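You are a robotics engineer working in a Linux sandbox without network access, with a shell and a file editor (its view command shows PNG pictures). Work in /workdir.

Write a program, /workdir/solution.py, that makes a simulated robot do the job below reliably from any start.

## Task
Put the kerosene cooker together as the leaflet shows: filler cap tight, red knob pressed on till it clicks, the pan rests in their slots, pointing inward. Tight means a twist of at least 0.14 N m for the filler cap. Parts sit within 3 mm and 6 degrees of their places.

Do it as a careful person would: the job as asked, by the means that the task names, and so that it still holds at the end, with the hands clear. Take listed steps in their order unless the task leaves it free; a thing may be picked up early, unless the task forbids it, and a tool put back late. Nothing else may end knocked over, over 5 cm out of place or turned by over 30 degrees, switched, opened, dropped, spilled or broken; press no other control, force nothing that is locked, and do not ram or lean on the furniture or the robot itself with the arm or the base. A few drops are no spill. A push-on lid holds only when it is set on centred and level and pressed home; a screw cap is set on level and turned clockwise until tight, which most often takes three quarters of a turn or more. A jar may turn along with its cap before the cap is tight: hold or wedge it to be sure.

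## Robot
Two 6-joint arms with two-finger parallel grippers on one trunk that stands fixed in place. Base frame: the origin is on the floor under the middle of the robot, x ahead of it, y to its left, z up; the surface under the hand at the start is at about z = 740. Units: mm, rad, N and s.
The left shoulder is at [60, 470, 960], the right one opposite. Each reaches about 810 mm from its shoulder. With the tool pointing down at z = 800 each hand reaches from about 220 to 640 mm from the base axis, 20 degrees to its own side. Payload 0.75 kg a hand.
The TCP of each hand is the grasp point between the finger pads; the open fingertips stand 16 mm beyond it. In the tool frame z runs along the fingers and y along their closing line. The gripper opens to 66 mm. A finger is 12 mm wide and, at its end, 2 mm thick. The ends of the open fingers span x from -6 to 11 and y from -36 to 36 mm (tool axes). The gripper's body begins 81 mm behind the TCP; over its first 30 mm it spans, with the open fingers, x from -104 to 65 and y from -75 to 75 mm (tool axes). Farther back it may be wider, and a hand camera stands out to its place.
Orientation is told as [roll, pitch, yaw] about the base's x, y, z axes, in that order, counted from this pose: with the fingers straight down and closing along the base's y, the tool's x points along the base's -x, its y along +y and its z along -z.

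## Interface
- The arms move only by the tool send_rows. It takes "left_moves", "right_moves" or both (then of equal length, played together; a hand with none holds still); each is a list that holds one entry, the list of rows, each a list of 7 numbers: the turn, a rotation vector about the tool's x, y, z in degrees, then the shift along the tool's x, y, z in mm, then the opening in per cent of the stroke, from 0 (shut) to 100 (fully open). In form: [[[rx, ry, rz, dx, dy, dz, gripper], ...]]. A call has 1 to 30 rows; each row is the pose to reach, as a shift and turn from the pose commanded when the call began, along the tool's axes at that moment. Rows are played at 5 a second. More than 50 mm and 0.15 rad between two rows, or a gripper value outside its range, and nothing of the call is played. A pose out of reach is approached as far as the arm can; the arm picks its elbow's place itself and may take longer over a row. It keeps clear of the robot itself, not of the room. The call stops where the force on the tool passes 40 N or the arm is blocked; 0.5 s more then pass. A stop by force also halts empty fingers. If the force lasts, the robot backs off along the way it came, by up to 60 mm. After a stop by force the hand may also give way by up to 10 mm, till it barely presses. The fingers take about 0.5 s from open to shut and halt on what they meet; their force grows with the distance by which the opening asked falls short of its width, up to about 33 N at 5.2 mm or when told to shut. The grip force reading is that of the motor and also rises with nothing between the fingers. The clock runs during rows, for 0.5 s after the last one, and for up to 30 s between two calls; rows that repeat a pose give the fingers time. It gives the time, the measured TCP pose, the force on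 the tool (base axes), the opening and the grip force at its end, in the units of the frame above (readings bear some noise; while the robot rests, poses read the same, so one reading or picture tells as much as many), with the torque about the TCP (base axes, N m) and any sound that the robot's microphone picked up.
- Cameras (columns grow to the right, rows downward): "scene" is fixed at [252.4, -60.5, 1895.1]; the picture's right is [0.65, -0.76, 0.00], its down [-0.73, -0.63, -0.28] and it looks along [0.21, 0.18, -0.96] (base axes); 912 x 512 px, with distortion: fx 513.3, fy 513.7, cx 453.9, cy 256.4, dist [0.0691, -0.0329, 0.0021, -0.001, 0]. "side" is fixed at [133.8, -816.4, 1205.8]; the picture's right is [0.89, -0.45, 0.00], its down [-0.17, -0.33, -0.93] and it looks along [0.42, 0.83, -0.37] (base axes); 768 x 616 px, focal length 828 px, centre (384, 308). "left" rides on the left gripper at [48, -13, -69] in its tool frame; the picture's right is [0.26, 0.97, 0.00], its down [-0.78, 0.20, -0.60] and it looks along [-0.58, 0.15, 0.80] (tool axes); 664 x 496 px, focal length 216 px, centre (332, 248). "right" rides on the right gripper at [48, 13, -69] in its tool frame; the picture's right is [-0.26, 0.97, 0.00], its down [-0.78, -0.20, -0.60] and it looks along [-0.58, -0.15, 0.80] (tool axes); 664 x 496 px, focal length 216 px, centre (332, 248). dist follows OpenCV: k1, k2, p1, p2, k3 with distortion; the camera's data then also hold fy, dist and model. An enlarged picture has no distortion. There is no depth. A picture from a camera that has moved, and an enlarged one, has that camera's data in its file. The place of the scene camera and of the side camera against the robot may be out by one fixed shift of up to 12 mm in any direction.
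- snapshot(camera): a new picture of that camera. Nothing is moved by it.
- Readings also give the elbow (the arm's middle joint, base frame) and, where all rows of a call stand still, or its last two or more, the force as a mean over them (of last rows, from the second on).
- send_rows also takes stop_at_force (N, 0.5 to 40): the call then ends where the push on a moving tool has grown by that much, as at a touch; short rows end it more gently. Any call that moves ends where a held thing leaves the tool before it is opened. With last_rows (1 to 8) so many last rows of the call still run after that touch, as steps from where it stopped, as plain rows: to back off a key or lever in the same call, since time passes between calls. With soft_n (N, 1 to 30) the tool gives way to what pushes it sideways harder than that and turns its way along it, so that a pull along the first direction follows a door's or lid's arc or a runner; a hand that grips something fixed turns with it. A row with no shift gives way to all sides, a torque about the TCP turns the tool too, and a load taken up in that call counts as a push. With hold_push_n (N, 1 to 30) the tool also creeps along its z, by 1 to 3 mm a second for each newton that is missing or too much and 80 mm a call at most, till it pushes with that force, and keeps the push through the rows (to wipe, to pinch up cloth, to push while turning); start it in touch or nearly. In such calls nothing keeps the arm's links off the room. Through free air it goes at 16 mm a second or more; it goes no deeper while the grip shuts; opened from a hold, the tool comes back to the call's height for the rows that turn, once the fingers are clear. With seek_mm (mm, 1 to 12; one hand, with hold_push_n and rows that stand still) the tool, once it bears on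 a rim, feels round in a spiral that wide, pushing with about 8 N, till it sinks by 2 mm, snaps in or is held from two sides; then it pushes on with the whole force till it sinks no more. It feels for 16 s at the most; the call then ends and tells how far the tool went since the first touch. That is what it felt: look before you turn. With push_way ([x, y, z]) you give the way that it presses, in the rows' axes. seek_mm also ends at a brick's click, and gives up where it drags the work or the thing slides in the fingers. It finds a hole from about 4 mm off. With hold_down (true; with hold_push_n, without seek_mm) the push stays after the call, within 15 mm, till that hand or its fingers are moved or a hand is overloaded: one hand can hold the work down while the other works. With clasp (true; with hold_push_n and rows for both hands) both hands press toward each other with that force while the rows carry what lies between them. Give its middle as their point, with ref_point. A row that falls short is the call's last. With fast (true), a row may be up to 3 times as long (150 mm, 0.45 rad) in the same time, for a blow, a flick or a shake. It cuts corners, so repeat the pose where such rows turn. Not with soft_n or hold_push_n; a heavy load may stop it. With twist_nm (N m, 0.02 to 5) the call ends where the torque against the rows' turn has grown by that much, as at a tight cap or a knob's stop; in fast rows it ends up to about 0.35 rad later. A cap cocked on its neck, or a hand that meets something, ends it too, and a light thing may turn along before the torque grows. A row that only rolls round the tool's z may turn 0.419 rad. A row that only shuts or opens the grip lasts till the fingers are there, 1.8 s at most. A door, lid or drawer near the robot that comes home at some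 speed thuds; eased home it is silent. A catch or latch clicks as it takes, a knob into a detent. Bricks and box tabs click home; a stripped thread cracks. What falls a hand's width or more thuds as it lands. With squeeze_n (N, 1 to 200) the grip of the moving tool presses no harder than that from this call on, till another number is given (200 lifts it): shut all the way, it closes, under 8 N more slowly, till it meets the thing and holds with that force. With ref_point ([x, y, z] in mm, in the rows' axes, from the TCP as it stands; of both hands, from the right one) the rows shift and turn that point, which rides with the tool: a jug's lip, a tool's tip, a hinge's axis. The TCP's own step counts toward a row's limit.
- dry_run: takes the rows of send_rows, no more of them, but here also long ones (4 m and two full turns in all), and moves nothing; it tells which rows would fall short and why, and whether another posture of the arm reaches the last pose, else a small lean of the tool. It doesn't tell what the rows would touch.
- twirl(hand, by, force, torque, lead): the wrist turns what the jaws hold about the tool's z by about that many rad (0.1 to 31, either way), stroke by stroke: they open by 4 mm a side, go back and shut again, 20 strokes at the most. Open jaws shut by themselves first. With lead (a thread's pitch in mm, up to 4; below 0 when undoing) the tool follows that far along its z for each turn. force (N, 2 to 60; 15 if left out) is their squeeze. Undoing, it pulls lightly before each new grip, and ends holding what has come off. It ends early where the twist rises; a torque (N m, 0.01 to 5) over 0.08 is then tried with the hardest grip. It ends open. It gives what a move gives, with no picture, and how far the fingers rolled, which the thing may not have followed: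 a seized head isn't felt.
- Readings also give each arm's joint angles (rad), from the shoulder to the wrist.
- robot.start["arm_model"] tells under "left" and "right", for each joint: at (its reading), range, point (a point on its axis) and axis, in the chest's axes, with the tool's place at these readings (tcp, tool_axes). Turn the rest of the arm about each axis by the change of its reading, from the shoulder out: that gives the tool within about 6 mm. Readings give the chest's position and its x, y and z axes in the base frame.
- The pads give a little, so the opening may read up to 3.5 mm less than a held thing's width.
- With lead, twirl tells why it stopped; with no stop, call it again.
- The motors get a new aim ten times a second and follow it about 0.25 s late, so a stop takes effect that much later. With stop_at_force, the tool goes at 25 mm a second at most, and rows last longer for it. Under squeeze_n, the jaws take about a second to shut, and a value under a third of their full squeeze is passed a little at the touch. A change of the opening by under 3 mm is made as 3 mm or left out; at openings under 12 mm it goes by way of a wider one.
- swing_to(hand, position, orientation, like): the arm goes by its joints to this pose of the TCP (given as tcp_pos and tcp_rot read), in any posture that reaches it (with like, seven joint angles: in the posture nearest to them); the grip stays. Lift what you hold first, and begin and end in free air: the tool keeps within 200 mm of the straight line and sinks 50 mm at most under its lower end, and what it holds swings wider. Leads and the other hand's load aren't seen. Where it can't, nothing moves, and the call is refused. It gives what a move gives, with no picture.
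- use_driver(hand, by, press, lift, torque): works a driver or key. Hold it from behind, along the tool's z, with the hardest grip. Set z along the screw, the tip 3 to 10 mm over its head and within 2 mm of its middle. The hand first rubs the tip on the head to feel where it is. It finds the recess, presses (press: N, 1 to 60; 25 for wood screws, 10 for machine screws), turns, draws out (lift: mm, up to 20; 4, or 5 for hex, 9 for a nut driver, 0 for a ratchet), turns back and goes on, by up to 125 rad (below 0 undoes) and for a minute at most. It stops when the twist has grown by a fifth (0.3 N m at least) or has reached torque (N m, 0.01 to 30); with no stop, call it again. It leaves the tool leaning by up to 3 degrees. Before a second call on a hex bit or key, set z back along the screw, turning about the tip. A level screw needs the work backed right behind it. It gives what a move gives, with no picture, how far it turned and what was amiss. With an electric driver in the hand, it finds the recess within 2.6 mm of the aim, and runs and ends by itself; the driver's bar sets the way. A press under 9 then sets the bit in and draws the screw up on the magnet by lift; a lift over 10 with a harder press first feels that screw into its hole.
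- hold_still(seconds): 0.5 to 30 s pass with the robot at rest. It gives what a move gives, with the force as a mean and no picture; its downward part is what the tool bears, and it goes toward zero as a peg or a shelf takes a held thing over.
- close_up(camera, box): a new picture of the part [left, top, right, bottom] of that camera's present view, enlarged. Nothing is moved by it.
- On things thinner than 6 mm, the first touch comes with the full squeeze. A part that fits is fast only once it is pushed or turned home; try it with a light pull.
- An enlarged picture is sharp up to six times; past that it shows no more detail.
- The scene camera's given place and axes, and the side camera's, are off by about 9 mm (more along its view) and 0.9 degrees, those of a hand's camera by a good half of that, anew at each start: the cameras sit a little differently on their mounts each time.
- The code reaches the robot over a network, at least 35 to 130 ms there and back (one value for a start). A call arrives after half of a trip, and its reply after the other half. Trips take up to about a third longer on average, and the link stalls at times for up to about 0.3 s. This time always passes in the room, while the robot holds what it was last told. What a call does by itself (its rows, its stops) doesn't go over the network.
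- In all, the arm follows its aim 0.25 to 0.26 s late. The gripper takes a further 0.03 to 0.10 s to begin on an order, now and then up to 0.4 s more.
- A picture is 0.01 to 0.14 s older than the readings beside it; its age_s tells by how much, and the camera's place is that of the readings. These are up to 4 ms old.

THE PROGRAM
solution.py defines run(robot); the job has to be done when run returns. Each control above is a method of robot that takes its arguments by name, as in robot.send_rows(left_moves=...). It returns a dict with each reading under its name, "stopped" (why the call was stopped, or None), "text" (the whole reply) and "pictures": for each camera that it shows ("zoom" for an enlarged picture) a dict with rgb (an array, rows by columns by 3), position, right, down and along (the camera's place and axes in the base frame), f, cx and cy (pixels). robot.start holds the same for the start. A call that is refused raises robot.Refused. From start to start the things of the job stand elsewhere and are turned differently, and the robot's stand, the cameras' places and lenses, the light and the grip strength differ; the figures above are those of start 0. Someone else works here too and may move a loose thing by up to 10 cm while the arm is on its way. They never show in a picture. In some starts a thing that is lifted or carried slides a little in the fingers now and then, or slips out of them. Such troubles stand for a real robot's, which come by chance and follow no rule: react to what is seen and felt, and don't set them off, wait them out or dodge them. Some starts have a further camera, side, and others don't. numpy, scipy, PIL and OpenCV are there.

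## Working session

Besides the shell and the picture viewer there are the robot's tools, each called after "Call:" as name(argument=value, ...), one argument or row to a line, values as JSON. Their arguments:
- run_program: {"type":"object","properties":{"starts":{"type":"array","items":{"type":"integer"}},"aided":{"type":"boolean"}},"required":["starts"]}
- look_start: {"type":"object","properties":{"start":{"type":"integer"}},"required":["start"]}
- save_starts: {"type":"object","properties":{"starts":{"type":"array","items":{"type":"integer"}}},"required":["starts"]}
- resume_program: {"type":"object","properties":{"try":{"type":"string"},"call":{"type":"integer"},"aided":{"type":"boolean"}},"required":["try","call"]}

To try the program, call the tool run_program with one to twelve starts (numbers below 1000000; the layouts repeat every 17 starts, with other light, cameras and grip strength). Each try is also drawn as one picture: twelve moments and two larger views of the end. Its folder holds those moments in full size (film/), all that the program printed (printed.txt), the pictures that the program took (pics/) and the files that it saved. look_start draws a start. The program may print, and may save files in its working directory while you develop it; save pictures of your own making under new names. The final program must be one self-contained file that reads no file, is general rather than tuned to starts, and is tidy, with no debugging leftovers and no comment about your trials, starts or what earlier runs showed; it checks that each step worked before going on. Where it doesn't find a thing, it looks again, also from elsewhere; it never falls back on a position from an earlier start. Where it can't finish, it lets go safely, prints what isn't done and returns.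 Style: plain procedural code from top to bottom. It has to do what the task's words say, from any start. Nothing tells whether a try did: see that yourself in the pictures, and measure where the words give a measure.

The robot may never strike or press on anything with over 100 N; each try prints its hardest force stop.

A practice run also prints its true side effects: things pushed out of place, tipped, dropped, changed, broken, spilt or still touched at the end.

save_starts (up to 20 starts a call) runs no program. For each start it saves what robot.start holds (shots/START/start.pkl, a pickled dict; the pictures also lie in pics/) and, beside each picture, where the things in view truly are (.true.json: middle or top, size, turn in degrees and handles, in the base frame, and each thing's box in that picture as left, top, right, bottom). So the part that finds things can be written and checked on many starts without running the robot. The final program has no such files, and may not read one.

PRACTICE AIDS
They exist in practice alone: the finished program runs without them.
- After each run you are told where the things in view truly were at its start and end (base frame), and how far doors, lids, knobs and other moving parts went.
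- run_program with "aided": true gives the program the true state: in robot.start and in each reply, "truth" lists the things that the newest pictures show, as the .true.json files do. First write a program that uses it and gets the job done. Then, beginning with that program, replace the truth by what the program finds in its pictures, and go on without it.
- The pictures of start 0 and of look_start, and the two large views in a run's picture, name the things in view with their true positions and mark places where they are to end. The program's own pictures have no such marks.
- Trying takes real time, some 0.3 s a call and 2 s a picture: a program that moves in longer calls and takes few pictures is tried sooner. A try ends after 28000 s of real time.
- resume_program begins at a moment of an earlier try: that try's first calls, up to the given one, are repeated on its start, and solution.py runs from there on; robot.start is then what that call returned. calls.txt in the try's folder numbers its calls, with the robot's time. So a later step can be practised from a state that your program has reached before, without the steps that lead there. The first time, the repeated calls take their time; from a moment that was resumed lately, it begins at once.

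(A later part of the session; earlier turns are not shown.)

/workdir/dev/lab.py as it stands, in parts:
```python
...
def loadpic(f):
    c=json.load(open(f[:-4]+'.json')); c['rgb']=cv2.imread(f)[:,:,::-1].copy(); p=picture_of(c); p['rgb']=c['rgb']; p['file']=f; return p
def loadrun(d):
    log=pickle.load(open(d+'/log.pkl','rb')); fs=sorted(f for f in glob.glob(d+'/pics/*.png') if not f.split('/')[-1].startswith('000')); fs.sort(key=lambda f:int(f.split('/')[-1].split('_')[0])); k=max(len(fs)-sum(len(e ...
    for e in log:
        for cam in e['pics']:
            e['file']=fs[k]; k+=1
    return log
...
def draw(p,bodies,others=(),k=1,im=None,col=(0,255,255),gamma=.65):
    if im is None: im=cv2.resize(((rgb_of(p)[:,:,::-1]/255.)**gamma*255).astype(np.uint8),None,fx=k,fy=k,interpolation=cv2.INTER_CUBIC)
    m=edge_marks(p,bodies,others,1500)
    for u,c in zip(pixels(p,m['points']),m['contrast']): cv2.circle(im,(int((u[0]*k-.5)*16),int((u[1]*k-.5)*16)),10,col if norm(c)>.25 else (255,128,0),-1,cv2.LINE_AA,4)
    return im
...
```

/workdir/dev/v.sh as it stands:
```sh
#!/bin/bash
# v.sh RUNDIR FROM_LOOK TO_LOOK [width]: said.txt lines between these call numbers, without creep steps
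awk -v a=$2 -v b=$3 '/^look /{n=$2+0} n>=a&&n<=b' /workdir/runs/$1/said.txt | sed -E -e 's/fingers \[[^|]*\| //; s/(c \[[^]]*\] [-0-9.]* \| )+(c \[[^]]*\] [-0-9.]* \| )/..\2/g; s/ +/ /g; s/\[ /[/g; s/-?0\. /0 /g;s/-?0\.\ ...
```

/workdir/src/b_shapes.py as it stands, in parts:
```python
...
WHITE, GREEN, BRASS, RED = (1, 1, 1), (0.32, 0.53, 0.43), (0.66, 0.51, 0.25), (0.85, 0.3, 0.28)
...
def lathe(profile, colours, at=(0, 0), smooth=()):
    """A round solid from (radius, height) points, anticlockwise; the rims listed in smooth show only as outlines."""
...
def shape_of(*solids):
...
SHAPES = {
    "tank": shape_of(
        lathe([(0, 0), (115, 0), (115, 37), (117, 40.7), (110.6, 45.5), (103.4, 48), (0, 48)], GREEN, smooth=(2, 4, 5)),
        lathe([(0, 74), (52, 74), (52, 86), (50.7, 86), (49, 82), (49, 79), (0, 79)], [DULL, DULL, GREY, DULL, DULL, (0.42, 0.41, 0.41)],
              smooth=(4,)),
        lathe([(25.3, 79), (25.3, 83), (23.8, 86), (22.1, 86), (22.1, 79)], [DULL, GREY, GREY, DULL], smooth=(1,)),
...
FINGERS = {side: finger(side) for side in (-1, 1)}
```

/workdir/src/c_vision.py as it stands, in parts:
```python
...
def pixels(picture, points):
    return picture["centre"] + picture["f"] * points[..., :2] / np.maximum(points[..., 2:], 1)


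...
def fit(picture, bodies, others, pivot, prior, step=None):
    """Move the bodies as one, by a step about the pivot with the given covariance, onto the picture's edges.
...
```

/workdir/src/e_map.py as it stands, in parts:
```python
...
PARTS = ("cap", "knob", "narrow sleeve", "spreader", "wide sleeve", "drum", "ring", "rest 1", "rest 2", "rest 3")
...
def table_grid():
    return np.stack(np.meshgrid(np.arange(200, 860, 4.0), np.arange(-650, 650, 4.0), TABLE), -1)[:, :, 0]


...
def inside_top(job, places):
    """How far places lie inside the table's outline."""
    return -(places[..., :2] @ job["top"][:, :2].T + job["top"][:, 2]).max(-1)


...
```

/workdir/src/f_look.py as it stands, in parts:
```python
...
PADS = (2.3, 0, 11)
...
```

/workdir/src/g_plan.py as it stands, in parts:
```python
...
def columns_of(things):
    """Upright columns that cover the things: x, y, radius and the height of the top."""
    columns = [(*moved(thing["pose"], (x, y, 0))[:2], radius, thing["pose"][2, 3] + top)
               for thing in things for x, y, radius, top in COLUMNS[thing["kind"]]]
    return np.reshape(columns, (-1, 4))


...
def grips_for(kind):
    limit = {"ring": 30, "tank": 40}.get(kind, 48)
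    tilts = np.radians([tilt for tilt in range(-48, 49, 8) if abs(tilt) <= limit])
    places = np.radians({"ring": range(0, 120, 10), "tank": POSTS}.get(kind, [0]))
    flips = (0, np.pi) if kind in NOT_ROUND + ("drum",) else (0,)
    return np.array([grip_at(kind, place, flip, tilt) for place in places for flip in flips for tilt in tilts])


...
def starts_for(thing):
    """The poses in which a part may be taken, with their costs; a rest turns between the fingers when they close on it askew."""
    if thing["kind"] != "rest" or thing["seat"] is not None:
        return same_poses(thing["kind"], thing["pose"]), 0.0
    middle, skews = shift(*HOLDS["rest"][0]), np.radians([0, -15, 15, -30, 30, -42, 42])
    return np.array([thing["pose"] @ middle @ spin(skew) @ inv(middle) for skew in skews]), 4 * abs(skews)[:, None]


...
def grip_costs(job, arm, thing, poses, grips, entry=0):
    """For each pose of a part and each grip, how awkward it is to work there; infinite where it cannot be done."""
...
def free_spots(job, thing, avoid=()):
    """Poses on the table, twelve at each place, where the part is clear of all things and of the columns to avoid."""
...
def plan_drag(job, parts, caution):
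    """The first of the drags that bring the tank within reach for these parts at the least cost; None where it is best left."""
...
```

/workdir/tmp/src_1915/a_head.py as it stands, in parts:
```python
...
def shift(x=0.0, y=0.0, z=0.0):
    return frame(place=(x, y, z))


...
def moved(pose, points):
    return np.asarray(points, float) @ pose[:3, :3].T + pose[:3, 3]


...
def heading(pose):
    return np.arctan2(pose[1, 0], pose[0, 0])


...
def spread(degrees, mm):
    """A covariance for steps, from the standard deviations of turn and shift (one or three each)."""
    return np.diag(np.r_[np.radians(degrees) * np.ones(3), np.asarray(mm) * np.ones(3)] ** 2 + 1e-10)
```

```bash
cd /workdir && dev/v.sh 030_start9 248 310 400 | grep -v slid | cut -c1-260; cat > tmp/tr.py <<'E'
import pickle,sys
L=pickle.load(open('/workdir/runs/'+sys.argv[1]+'/log.pkl','rb')); words=sys.argv[2].split(',')
for n in map(int,sys.argv[3:]):
    out=[]
    for w in words:
        t=[e for e in L[:n] if any(w in x['name'] for x in e['reply'].get('truth') or [])]
        if t: out+=[(t[-1]['n'],w,[round(v) for v in x['centre']],x['yaw'],x['tilt']) for x in t[-1]['reply']['truth'] if w in x['name']]
    print(n,out)
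E
python3 tmp/tr.py 030_start9 tank,knob 270 290 310 450
```

```text
look 248 | knob 9 0.65 1327 [0 0.1 -0.1 0.1 0.6 0.2] | tank 1 0.60 3656 [0 0 0.6 -1.8 -1.4 -0.4] | measure 0.75 [-0.5 0.8 0 -0.2 0.4 -0.6] | 
SEATED cap [-0.5 0.8 0 -0.2 0.4 -0.6] | 
CHECKPOINT 248 | 
drag total -0.6 0 | 
==== mount knob right 1.2 tilt 0 | 
look 251 | tank 10 0.66 939 [-0.6 0.5 0.1 0.1 0 -1.8] | knob 1 0.56 198 [0 0 0 -1.3 -3.1 0 ] | 
look 253 | tank 10 0.69 915 [0.2 0.2 -0.2 0.9 0.2 -0.1] | knob 1 0.39 226 [0 0 0 0.9 1.8 0.1] | miss [-1.4 -0.2 -1.4] 0.7 | 
look 258 | tank 10 0.71 901 [0 0 -0.1 1.1 -0.3 0.6] | knob 1 0.32 242 [0 0 0 0.5 0.6 0.2] | miss [-1.7 -0.4 -0.8] 0.3 | 
look 260 | tank 10 0.73 886 [0.1 -0.1 -0.1 -0.3 -0.1 -0.2] | knob 1 0.31 246 [0 0 0 0 0 0.1] | miss [0.2 0 0.2] 0.4 | width 20.7 | 
look 263 | grip 0.44 [0 0.3 0 -0.2 0 1.1] | GRIP 0.57 [0.7 -10 0.1 -1.8 -0.1 3.3] | tank 10 0.72 409 [0 0.1 0 0.2 0 -0.6] | 
look 269 | grip 0.56 [0.1 -0.7 0 0 0 0 ] | narrow sleeve 8 0.68 657 [0.1 0 0 0.1 -1.5 -0.8] | tank 2 0.62 3101 [0.1 -0.1 0 0.1 1.3 0.7] | 
look 273 | grip 0.61 [0.1 -1. 0 0 0 0.1] | narrow sleeve 8 0.62 719 [0 0.1 -0.1 0.1 -0.2 0.4] | tank 2 0.69 2402 [0.1 0 0 -0.1 0.2 0.4] | miss [-0.7 -1.5 0 ] 1.1 | 
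look 276 | grip 0.60 [0.1 -0.6 0 0 0 0.1] | narrow sleeve 8 0.62 705 [0 0 -0.1 0.3 -0.3 0.2] | tank 2 0.68 2446 [0 0 0.1 -0.5 0.2 -0.3] | miss [1.4 -0.1 -0.1] 0.7 | ..c [-0.6 -0.1 -8.7] 11.4 | 
look 296 | grip 0.64 [0.1 -0.7 0.1 -0.2 0 0.2] | narrow sleeve 8 0.62 734 [0 -0.1 0 0 0.1 -0.3] | tank 2 0.68 2266 [0 0 0 -0.1 0.1 0 ] | 
above 8.2 [([450.0, -253.0, 827.0], -147.0, 13, [813.0, 841.0])] | 
look 299 | grip 0.65 [0.1 -0.4 0 0 0 0.1] | narrow sleeve 8 0.61 682 [0.1 0.1 0 0.8 -0.6 -0.2] | tank 2 0.68 2447 [0.1 0 0 0.1 -0.1 0.2] | miss [-0.9 0.1 -2.2] 0.5 | ..c [-0.9 0.1 -7.8] 10.0 | 
270 [(270, 'tank', [502, -144, 829], -115.0, 0), (270, 'knob', [451, -250, 836], -148.0, 11)]
290 [(290, 'tank', [502, -144, 828], -115.0, 0), (290, 'knob', [449, -253, 827], -147.0, 13)]
310 [(310, 'tank', [502, -144, 828], -115.0, 0), (310, 'knob', [450, -253, 827], -147.0, 14)]
450 [(450, 'tank', [502, -144, 829], -115.0, 0), (450, 'knob', [451, -254, 814], 164.0, 1)]
```

```bash
cd /workdir && cat > tmp/q.py <<'E'
exec(open('/workdir/dev/lab.py').read())
ims=[]
for s,n in ((9,260),(9,263),(9,448),(10,None),(14,None),(3,None)):
    d='/workdir/runs/030_start%d'%s; log=loadrun(d); looks=pickle.load(open(d+'/looks.pkl','rb'))
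    if n is None or n not in looks: n=[k for k,L in looks.items() if L['held'] and L['held'][0]=='knob' and k>(n or 0)-25][0]
    L=looks[n]; p=loadpic(log[n-1]['file'])
    T=L['mount']@L['held'][1] if L['held'] else L['view']@dict(L['things'])['knob']
    c=pixels(p,moved(T,(0,0,11))); im=draw(p,[(SHAPES['knob'],T)],k=4); x,y=(c*4).astype(int); ims.append(im[y-200:y+200,x-200:x+200])
cv2.imwrite('tmp/m.png',np.vstack([np.hstack(ims[:3]),np.hstack(ims[3:])]))
E
python3 tmp/q.py
```

```text
(no output)
```

View /workdir/tmp/m.png

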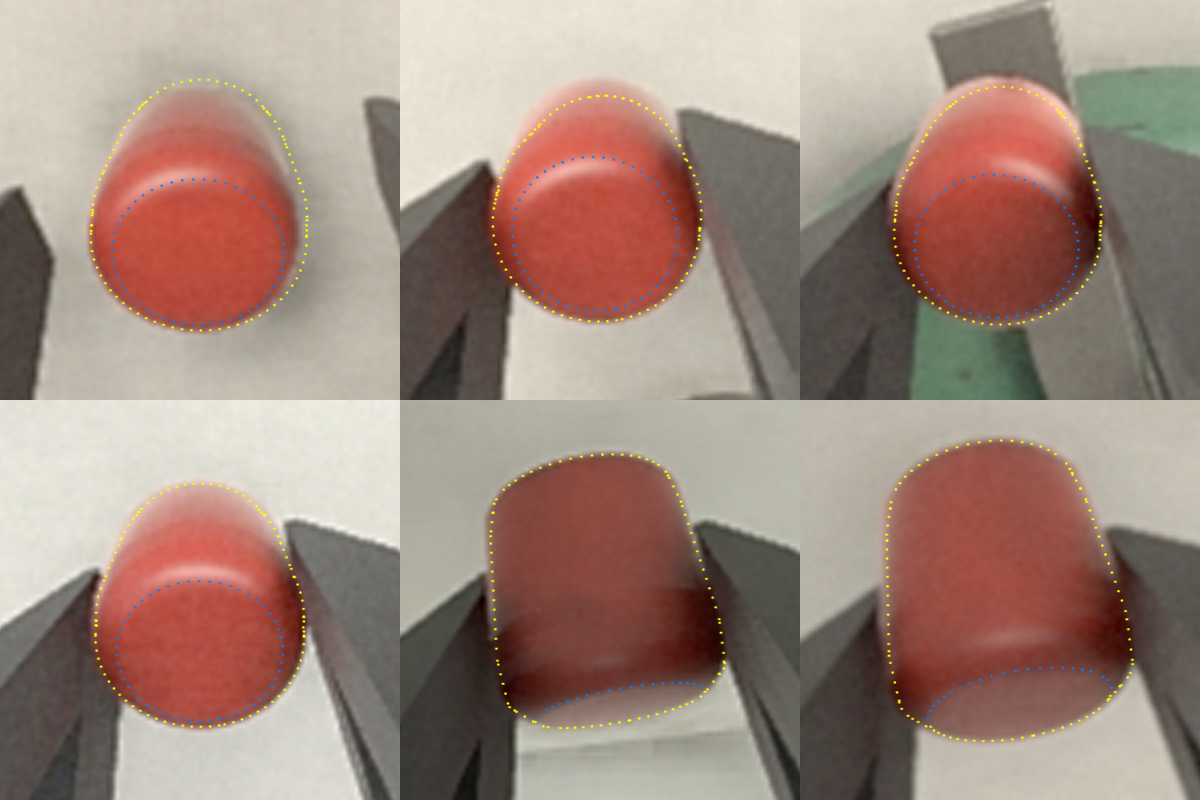

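```bash
cd /workdir && cat > tmp/q.py <<'E'
exec(open('/workdir/dev/lab.py').read())
PR=[(0, 0), (9.1, 0), (9.8, 3), (11, 15.4), (10.6, 20), (8.3, 22), (0, 22)]
PR2=[(0, 0), (9.1, 0), (9.8, 3),(10.5,10), (11, 15.4), (10.6, 20), (8.3, 22), (0, 22)]
PINK=(.92,.62,.58); PALE=(.95,.75,.72)
V={'old':SHAPES['knob'],'notop':shape_of(lathe(PR,RED,smooth=(2,3,4,5))),
 'pink':shape_of(lathe(PR,[PINK]*3+[RED]*3,smooth=(2,3,4,5))),'pale':shape_of(lathe(PR,[PALE]*3+[RED]*3,smooth=(2,3,4,5)))}
C=[]
for d in sorted(glob.glob('/workdir/runs/030_start*')+glob.glob('/workdir/runs/029_start*')):
    log=loadrun(d); looks=pickle.load(open(d+'/looks.pkl','rb')); ks=sorted(looks)
    for a,b in zip(ks,ks[1:]):
        if not looks[a]['held'] and looks[b]['held'] and looks[b]['held'][0]=='knob':
            A=looks[a]; g=inv(A['tool'])@dict(A['things'])['knob']; g[1,3]=0
            C.append((loadpic(log[b-1]['file']),looks[b],g,loadpic(log[a-1]['file']),A)); break
for name,sh in V.items():
    R=[]
    for p,L,g,pa,A in C:
        oth=[(SHAPES[a],L['view']@T) for a,T in L['things']]+[(FINGERS[k],L['mount']@shift(0,k*L['width']/2)) for k in(-1,1)]
        r=[fit(p,[(sh,L['mount']@g)],oth,L['mount']@shift(*PADS),pr) for pr in (spread((1.5,3,2),(1.5,.7,1.5)),spread((4,15,6),(6,1,6)))]
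        b=A['view']@dict(A['things'])['knob']
        s=fit(pa,[(sh,b)],[(FINGERS[k],A['mount']@shift(0,k*A['width']/2)) for k in(-1,1)],b,spread(0,(2,2,0)))['score']
        R.append([r[0]['score'],r[1]['score']-r[0]['score'],r[0]['step'][1]*57,r[1]['step'][1]*57,s])
    R=np.array(R); print(name,'score min/mean %.2f %.2f'%(R[:,0].min(),R[:,0].mean()),'gain max %.2f'%R[:,1].max(),'tilt',R[:,2].round().astype(int).tolist(),'loose',R[:,3].round().astype(int).tolist(),'standing %.2f %.2f'%(R[:,4].min(),R[:,4].mean()))
E
python3 tmp/q.py | sed 's/, /,/g'
```

```text
old score min/mean 0.42 0.59 gain max 0.14 tilt [0,0,1,-1,-1,0,0,0,0,0,0,0,1,0,0,2,-1,-1,0] loose [-10,2,2,-10,-1,-2,-4,-12,-2,-3,-2,0,1,1,-5,2,-1,-1,-10] standing 0.33 0.55
notop score min/mean 0.45 0.61 gain max 0.24 tilt [-1,-1,0,-1,-1,0,-2,0,0,0,-1,-1,0,-1,0,1,-1,-1,0] loose [-8,-2,1,-9,-6,0,-17,-22,-17,-10,-4,-3,1,-2,-9,3,-6,-2,-13] standing 0.31 0.57
pink score min/mean 0.47 0.71 gain max 0.22 tilt [-2,-1,0,-1,-1,0,-2,0,0,-2,-1,-1,0,0,0,1,-1,-1,-2] loose [-1,-2,1,0,-5,0,-16,-7,0,-4,-4,-3,2,-2,-9,3,-3,-8,-1] standing 0.34 0.64
pale score min/mean 0.47 0.72 gain max 0.21 tilt [-2,-1,0,-1,-1,0,-2,0,0,-3,-1,-1,0,-1,0,1,-1,-1,-3] loose [-1,-2,1,0,0,-7,2,-8,0,-3,-4,-7,2,-2,-9,3,-3,-6,-1] standing 0.44 0.68
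```

```bash
cd /workdir && python3 - <<'E'
s=open('tmp/q.py').read(); s=s[:s.index("for name,sh in V.items()")]
s+='''
def ev(x):
    sh=shape_of(lathe([(0,0),(x[0],0),(x[1],3),(x[2],x[3]),(x[4],x[5]),(x[6],22),(0,22)],[PALE]*3+[RED]*3,smooth=(2,3,4,5))); S=[]
    for p,L,g,pa,A in C:
        oth=[(FINGERS[k],L['mount']@shift(0,k*L['width']/2)) for k in(-1,1)]
        S.append(fit(p,[(sh,L['mount']@g)],oth,L['mount']@shift(*PADS),spread((1.5,1.5,2),(1.5,.7,1.5)),np.zeros(6))['score'])
    return np.mean(S)
x=[9.1,9.8,11,15.4,10.6,20,8.3]; best=ev(x); print(best)
for it in range(2):
  for i,st in enumerate((.4,.3,.2,2,.3,.6,.6)):
    for sg in (-1,1):
        while True:
            y=list(x); y[i]=round(y[i]+sg*st/(it+1),2); s=ev(y)
            if s>best+.002: best,x=s,y
            else: break
  print(x,best)
'''
open('tmp/q.py','w').write(s)
E
time python3 tmp/q.py
```

```text
0.7118881235456898
[8.7, 9.8, 10.4, 15.4, 10.6, 20, 8.3] 0.785584786893673
[8.7, 9.8, 10.4, 15.4, 10.6, 20, 8.3] 0.785584786893673
real	0m18.198s
user	0m17.884s
sys	0m0.224s
```

```bash
cd /workdir && dev/v.sh 030_start12 381 426 330 | cut -c1-330; python3 tmp/tr.py 030_start12 spreader,drum 334 381 400 405 410 413 414 424
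```

```text
look 381 | drum 5 0.76 548 [-0.1 0 -0.1 -0.4 0.4 0.1] | tank 5 0.66 3588 [0.1 -0.1 0.1 0.2 -0.6 -0.5] | measure 0.79 [0 1.9 0 -0.7 -0.2 -0.7] | 
SEATED wide sleeve [0 1.9 0 -0.7 -0.2 -0.7] | 
CHECKPOINT 381 | 
drag total -0.6 0 | 
==== mount drum right 4.0 tilt 24 | 
look 383 | tank 10 0.52 1052 [-0.2 0 -0.1 0.9 0.1 0.9] | drum 1 0.68 1130 [-0.4 0.7 0.3 0.5 -2.1 0.1] | 
look 386 | tank 10 0.42 930 [0 0 0 -0.3 0.6 0.7] | drum 1 0.59 1047 [0 0.1 0 0.6 -0.2 -1. ] | miss [1.2 -0.1 0.5] 0.3 | 
look 395 | tank 10 0.45 604 [0 0 -0.1 0.2 -0.1 0.1] | drum 1 0.41 614 [-0.2 0.1 0.1 1.2 -6.3 -1.1] | miss [-0.5 -9.7 -4.4] 0.7 | 
look 404 | tank 10 0.48 590 [0 0 0 -0.5 -0.1 0.3] | drum 1 0.37 609 [-0.1 0.2 0.1 1.4 -3.6 -0.7] | miss [1. -9.3 -3.9] 0.9 | 
look 412 | tank 10 0.45 473 [0 0 0 -0.2 0.4 0.1] | drum 1 0.36 610 [-0.3 0.1 0.1 1.2 -11. -0.6] | miss [2.4 -10 -3.7] 0.7 | STOP 414 stopped in row 1 (right hand): the held thing left the tool; the commanded pose is now the measured one | 
TROUBLE 414 the right arm stopped: stopped in row 1 (right hand): the held thing left the tool; the commanded pose is now the measured one | 
tank 0.60 | drum 0.45 [570 -368.] | 
CHECKPOINT 424 | 
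drag total -0.6 0 | 
==== mount drum right 3.9 tilt 24 | 
look 426 | tank 10 0.42 303 [-0.2 0 -0.1 -0.7 0.8 -0.3] | drum 1 0.67 1112 [-0.1 -0.2 0 -0.7 0.7 0.8] | 
334 [(334, 'spreader', [461, -33, 899], -1.0, 0), (334, 'drum', [589, -283, 780], -60.0, 0)]
381 [(381, 'spreader', [461, -33, 899], -1.0, 0), (381, 'drum', [589, -283, 780], -60.0, 0)]
400 [(400, 'spreader', [571, -237, 823], -19.0, 48), (400, 'drum', [592, -294, 780], -60.0, 0)]
405 [(405, 'spreader', [573, -247, 823], -20.0, 48), (405, 'drum', [596, -304, 780], -58.0, 0)]
410 [(410, 'spreader', [573, -247, 822], -22.0, 48), (410, 'drum', [596, -304, 780], -58.0, 0)]
413 [(413, 'spreader', [573, -248, 822], -21.0, 47), (413, 'drum', [596, -305, 780], -58.0, 0)]
414 [(414, 'spreader', [615, -222, 752], 135.0, 0), (414, 'drum', [583, -339, 780], -76.0, 0)]
424 [(424, 'spreader', [615, -222, 752], 135.0, 0), (424, 'drum', [582, -339, 780], -76.0, 0)]
```

```bash
cd /workdir && dev/v.sh 030_start16 570 690 210 | grep -v "^look" | cut -c1-200; dev/v.sh 030_start16 611 675 400 | grep -o "at \[.*" | sed -n '1p;4p;6p;8p;$p' | cut -c1-200; echo; dev/v.sh 030_start9 700 790 300 | tail -14 | cut -c1-260
```

```text
SEATED drum [0.9 0.1 0 -0.8 -0.2 -0.8] | 
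CHECKPOINT 570 | 
drag total 11.6 3434 | 
==== drag right (124+39j) [503.1 -208.7] | 
CHECKPOINT 611 | 
drag total 10.4 3362 | 
==== drag right (-33-23j) [492.5 -239.8] | 
CHECKPOINT 628 | 
drag total 9.0 3126 | 
==== drag right (15+159j) [474.8 -135.4] | 
CHECKPOINT 675 | 
drag total 7.4 2720 | 
TROUBLE 675 there is no way to move the ring | 
tank 0.62 | 
CHECKPOINT 686 | 
drag total 7.6 2671 | 
TROUBLE 686 there is no way to move the ring | 
tank 0.62 | 
CHECKPOINT 695 | 
drag total 7.6 2668 | 
TROUBLE 695 there is no way to move the ring | 
tank 0.61 | 
CHECKPOINT 704 | 
drag total 7.6 2670 | 
TROUBLE 704 there is no way to move the ring | 
at [503.3 -233.7] 80 [-0.9 -0.2 0.4 -0.1 -0.7 0.2] 18.0 [17.5, 3.8, -2.3] | 
at [496.3 -228.9] 66 [1.1 -0.2 1.4 -0.2 0.7 0.1] 18.0 [-8.8, -13.3, 6.3] | 
at [493.6 -212.8] 56 [0.3 0.1 0.3 -0.1 0.2 0.3] 18.0 [-10.8, -14.7, 3.9] | 
at [488.9 -194.7] 46 [0.1 -0.2 0.2 0.1 0.2 0.6] 18.0 [-11.4, -17.7, 3.3] | 
at [462.1 -133.4] 31 [0.2 0.7 -0.1 1.3 0.4 1.7] 18.0 [0.4, 2.2, -9.8] | 

drag total 3.3 1829 | 
==== drag left (41+155j) [392.2 19.8] | 
look 730 | ring 4 0.00 0 [0 0 0 0 0 0] | tank 7 0.55 2342 [-2. 0.8 -3.7 -11.3 30.1 11.2] | 
look 734 | ring 4 0.00 0 [0 0 0 0 0 0] | tank 7 0.54 2566 [0 0.1 -0.2 -3.2 -0.1 -0.6] | miss [-0.6 -4.1 -1.3] 0.6 | 
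look 743 | ring 4 0.75 24 [0 0 0 0 0 0] | tank 7 0.50 2349 [0 0.1 -0.1 0.1 0.3 0.5] | miss [7.6 -7.9 18.2] 3.9 | 
look 752 | ring 4 1.00 22 [0 0 -0.1 0 -0.1 0 ] | tank 7 0.53 2429 [-0.1 0 -0.1 -0.1 -0.1 -0.1] | miss [4.3 -5.3 11.6] 2.2 | 
look 761 | ring 4 0.00 0 [-0.1 -0.1 -0.2 -0.5 -0.9 0.3] | tank 7 0.55 2442 [0 0.1 0 0.3 -0.1 0.4] | miss [4.8 -5.8 9.8] 2.8 | 
look 770 | ring 4 1.00 22 [0 0 0 0 -0.1 0 ] | tank 7 0.54 2426 [0 0 0 -0.6 0.5 -0.4] | miss [4.7 -4.7 10 ] 1.9 | 
look 779 | ring 4 0.00 0 [0 0 0 0 0 0] | tank 7 0.56 2191 [0 0.1 -0.1 0.4 0.2 0.5] | miss [8.2 -10.5 26.7] 5.3 | 
TROUBLE 779 the left hand does not come to its place | 
tank 0.54 | 
CHECKPOINT 790 | 
drag total 2.4 1437 | 
==== drag right (-69+144j) [324. 3.9] | 
```

```bash
cd /workdir && cat > tmp/q.py <<'E'
exec(open('/workdir/dev/lab.py').read())
S=pickle.load(open('runs/030_start16/states.pkl','rb'))
for n in (570,675):
    job=S[n]; T=job['things']
    print({k:(t['pose'][:2,3].round().tolist(),round(np.degrees(heading(t['pose'])))) for k,t in T.items() if not t['done']})
    g=table_grid().reshape(-1,3); ins=g[inside_top(job,g)>0]; print('top',ins.min(0),ins.max(0), 'edge at y=0',ins[abs(ins[:,1])<3][:,0].min())
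    t=time.time(); pl=plan_drag(job,[T[x] for x in PARTS[6:]],0); print(time.time()-t,pl['way'],pl['post'],[b['name'] for b in pl['blockers']],pl['passed'][-1][:2,3])
    way=np.vstack([columns_of([dict(T['tank'],pose=p)]) for p in pl['passed']])
    sp=free_spots(job,T['ring'],way); print(np.unique(sp[:,:2,3],axis=0).tolist())
    for arm in job['arms'].values(): print(arm['hand'],arm['errors'][18:21],np.isfinite(grip_costs(job,arm,T['ring'],starts_for(T['ring'])[0],grips_for('ring'))).sum())
E
python3 tmp/q.py
```

```text
{'tank': ([440.0, -241.0], 47), 'ring': ([564.0, 223.0], -89), 'rest 1': ([395.0, 85.0], 40), 'rest 2': ([561.0, 389.0], 178), 'rest 3': ([416.0, 179.0], 9)}
top [ 332. -646.  740.] [852. 594. 740.] edge at y=0 332.0
3.030247211456299 (124.13327714705311+38.61255630921569j) 3.6651914291880923 [] [ 503.05 -208.72]
[[480.0, -522.0], [520.0, -522.0], [520.0, -474.0], [560.0, -522.0], [560.0, -474.0], [560.0, 246.0], [600.0, -522.0], [600.0, -474.0], [640.0, -522.0], [640.0, -474.0], [640.0, -426.0]]
left [0. 0. 0.] 244
right [16.56  7.56 -0.18] 0
{'tank': ([462.0, -134.0], 31), 'ring': ([564.0, 223.0], -89), 'rest 1': ([395.0, 85.0], 40), 'rest 2': ([561.0, 389.0], 178), 'rest 3': ([416.0, 179.0], 9)}
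top [ 332. -646.  740.] [852. 594. 740.] edge at y=0 332.0
2.2172420024871826 (44.236464469465666+276.4835170697193j) 1.5707963267948966 ['ring', 'rest 1', 'rest 3'] [458.24 129.28]
[[480.0, -522.0], [480.0, -474.0], [480.0, -426.0], [480.0, -378.0], [520.0, -522.0], [520.0, -474.0], [520.0, -426.0], [520.0, -378.0], [560.0, -522.0], [560.0, -474.0], [560.0, -426.0], [560.0, -378.0], [600.0, -522.0], [600.0, -474.0], [600.0, -426.0], [600.0, -378.0], [600.0, -330.0], [640.0, -522.0], [640.0, -474.0], [640.0, -426.0], [640.0, -378.0], [640.0, -330.0]]
left [0. 0. 0.] 244
right [16.68  9.57 -0.04] 0
```

```bash
cd /workdir && cat > tmp/q.py <<'E'
exec(open('/workdir/dev/lab.py').read())
for d in sorted(glob.glob('runs/030_start*')+glob.glob('runs/029_start*')):
    S=pickle.load(open(d+'/states.pkl','rb')); job=S[min(S)]; log=loadrun(d)
    t=[e for e in log if e['reply'].get('truth')][0]['reply']['truth']; c=np.array([x['centre'] for x in t if 'drum' in x['name']][0])
    off=job['things']['drum']['pose'][:2,3]-c[:2]
    g=table_grid().reshape(-1,3); ins=g[inside_top(job,g)>0]
    print(d[9:],'offset',off.round(),'edge(true) at y=-300,0,300',[int(ins[abs(ins[:,1]-y)<3][:,0].min()-off[0]) for y in(-300,0,300)],'y',ins[:,1].min(),ins[:,1].max())
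E
python3 tmp/q.py; ls runs/030_start16/pics | head -2; cp runs/030_start16/pics/$(ls runs/030_start16/pics | grep scene.png | head -1) tmp/m.png
```

```text
start1 offset [ 0. -1.] edge(true) at y=-300,0,300 [259, 263, 263] y -646.0 602.0
start2 offset [-15.  -7.] edge(true) at y=-300,0,300 [311, 315, 315] y -646.0 586.0
start3 offset [ 1. 19.] edge(true) at y=-300,0,300 [259, 259, 259] y -646.0 630.0
start4 offset [ 3. 10.] edge(true) at y=-300,0,300 [253, 249, 245] y -574.0 642.0
start5 offset [-18. -12.] edge(true) at y=-300,0,300 [258, 254, 250] y -610.0 642.0
start6 offset [  3. -22.] edge(true) at y=-300,0,300 [256, 252, 252] y -646.0 566.0
start7 offset [7. 4.] edge(true) at y=-300,0,300 [256, 260, 260] y -646.0 594.0
start8 offset [-3. -3.] edge(true) at y=-300,0,300 [255, 255, 255] y -646.0 534.0
start0 offset [ 5. -2.] edge(true) at y=-300,0,300 [258, 254, 254] y -538.0 642.0
start10 offset [ -1. -15.] edge(true) at y=-300,0,300 [260, 260, 260] y -646.0 574.0
start11 offset [-12.  -3.] edge(true) at y=-300,0,300 [247, 247, 247] y -646.0 606.0
start12 offset [-11. -29.] edge(true) at y=-300,0,300 [255, 255, 255] y -646.0 562.0
start13 offset [-4. 16.] edge(true) at y=-300,0,300 [259, 259, 259] y -474.0 642.0
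start14 offset [-7.  0.] edge(true) at y=-300,0,300 [210, 214, 218] y -642.0 638.0
start15 offset [11.  5.] edge(true) at y=-300,0,300 [216, 216, 216] y -634.0 642.0
start16 offset [21.  3.] edge(true) at y=-300,0,300 [311, 311, 311] y -646.0 594.0
start3 offset [ 1. 19.] edge(true) at y=-300,0,300 [259, 259, 259] y -646.0 630.0
start5 offset [-18. -12.] edge(true) at y=-300,0,300 [258, 254, 250] y -610.0 642.0
start6 offset [  3. -22.] edge(true) at y=-300,0,300 [256, 252, 252] y -646.0 566.0
start9 offset [-16.  16.] edge(true) at y=-300,0,300 [220, 220, 220] y -618.0 642.0
000_left.json
000_left.png
```

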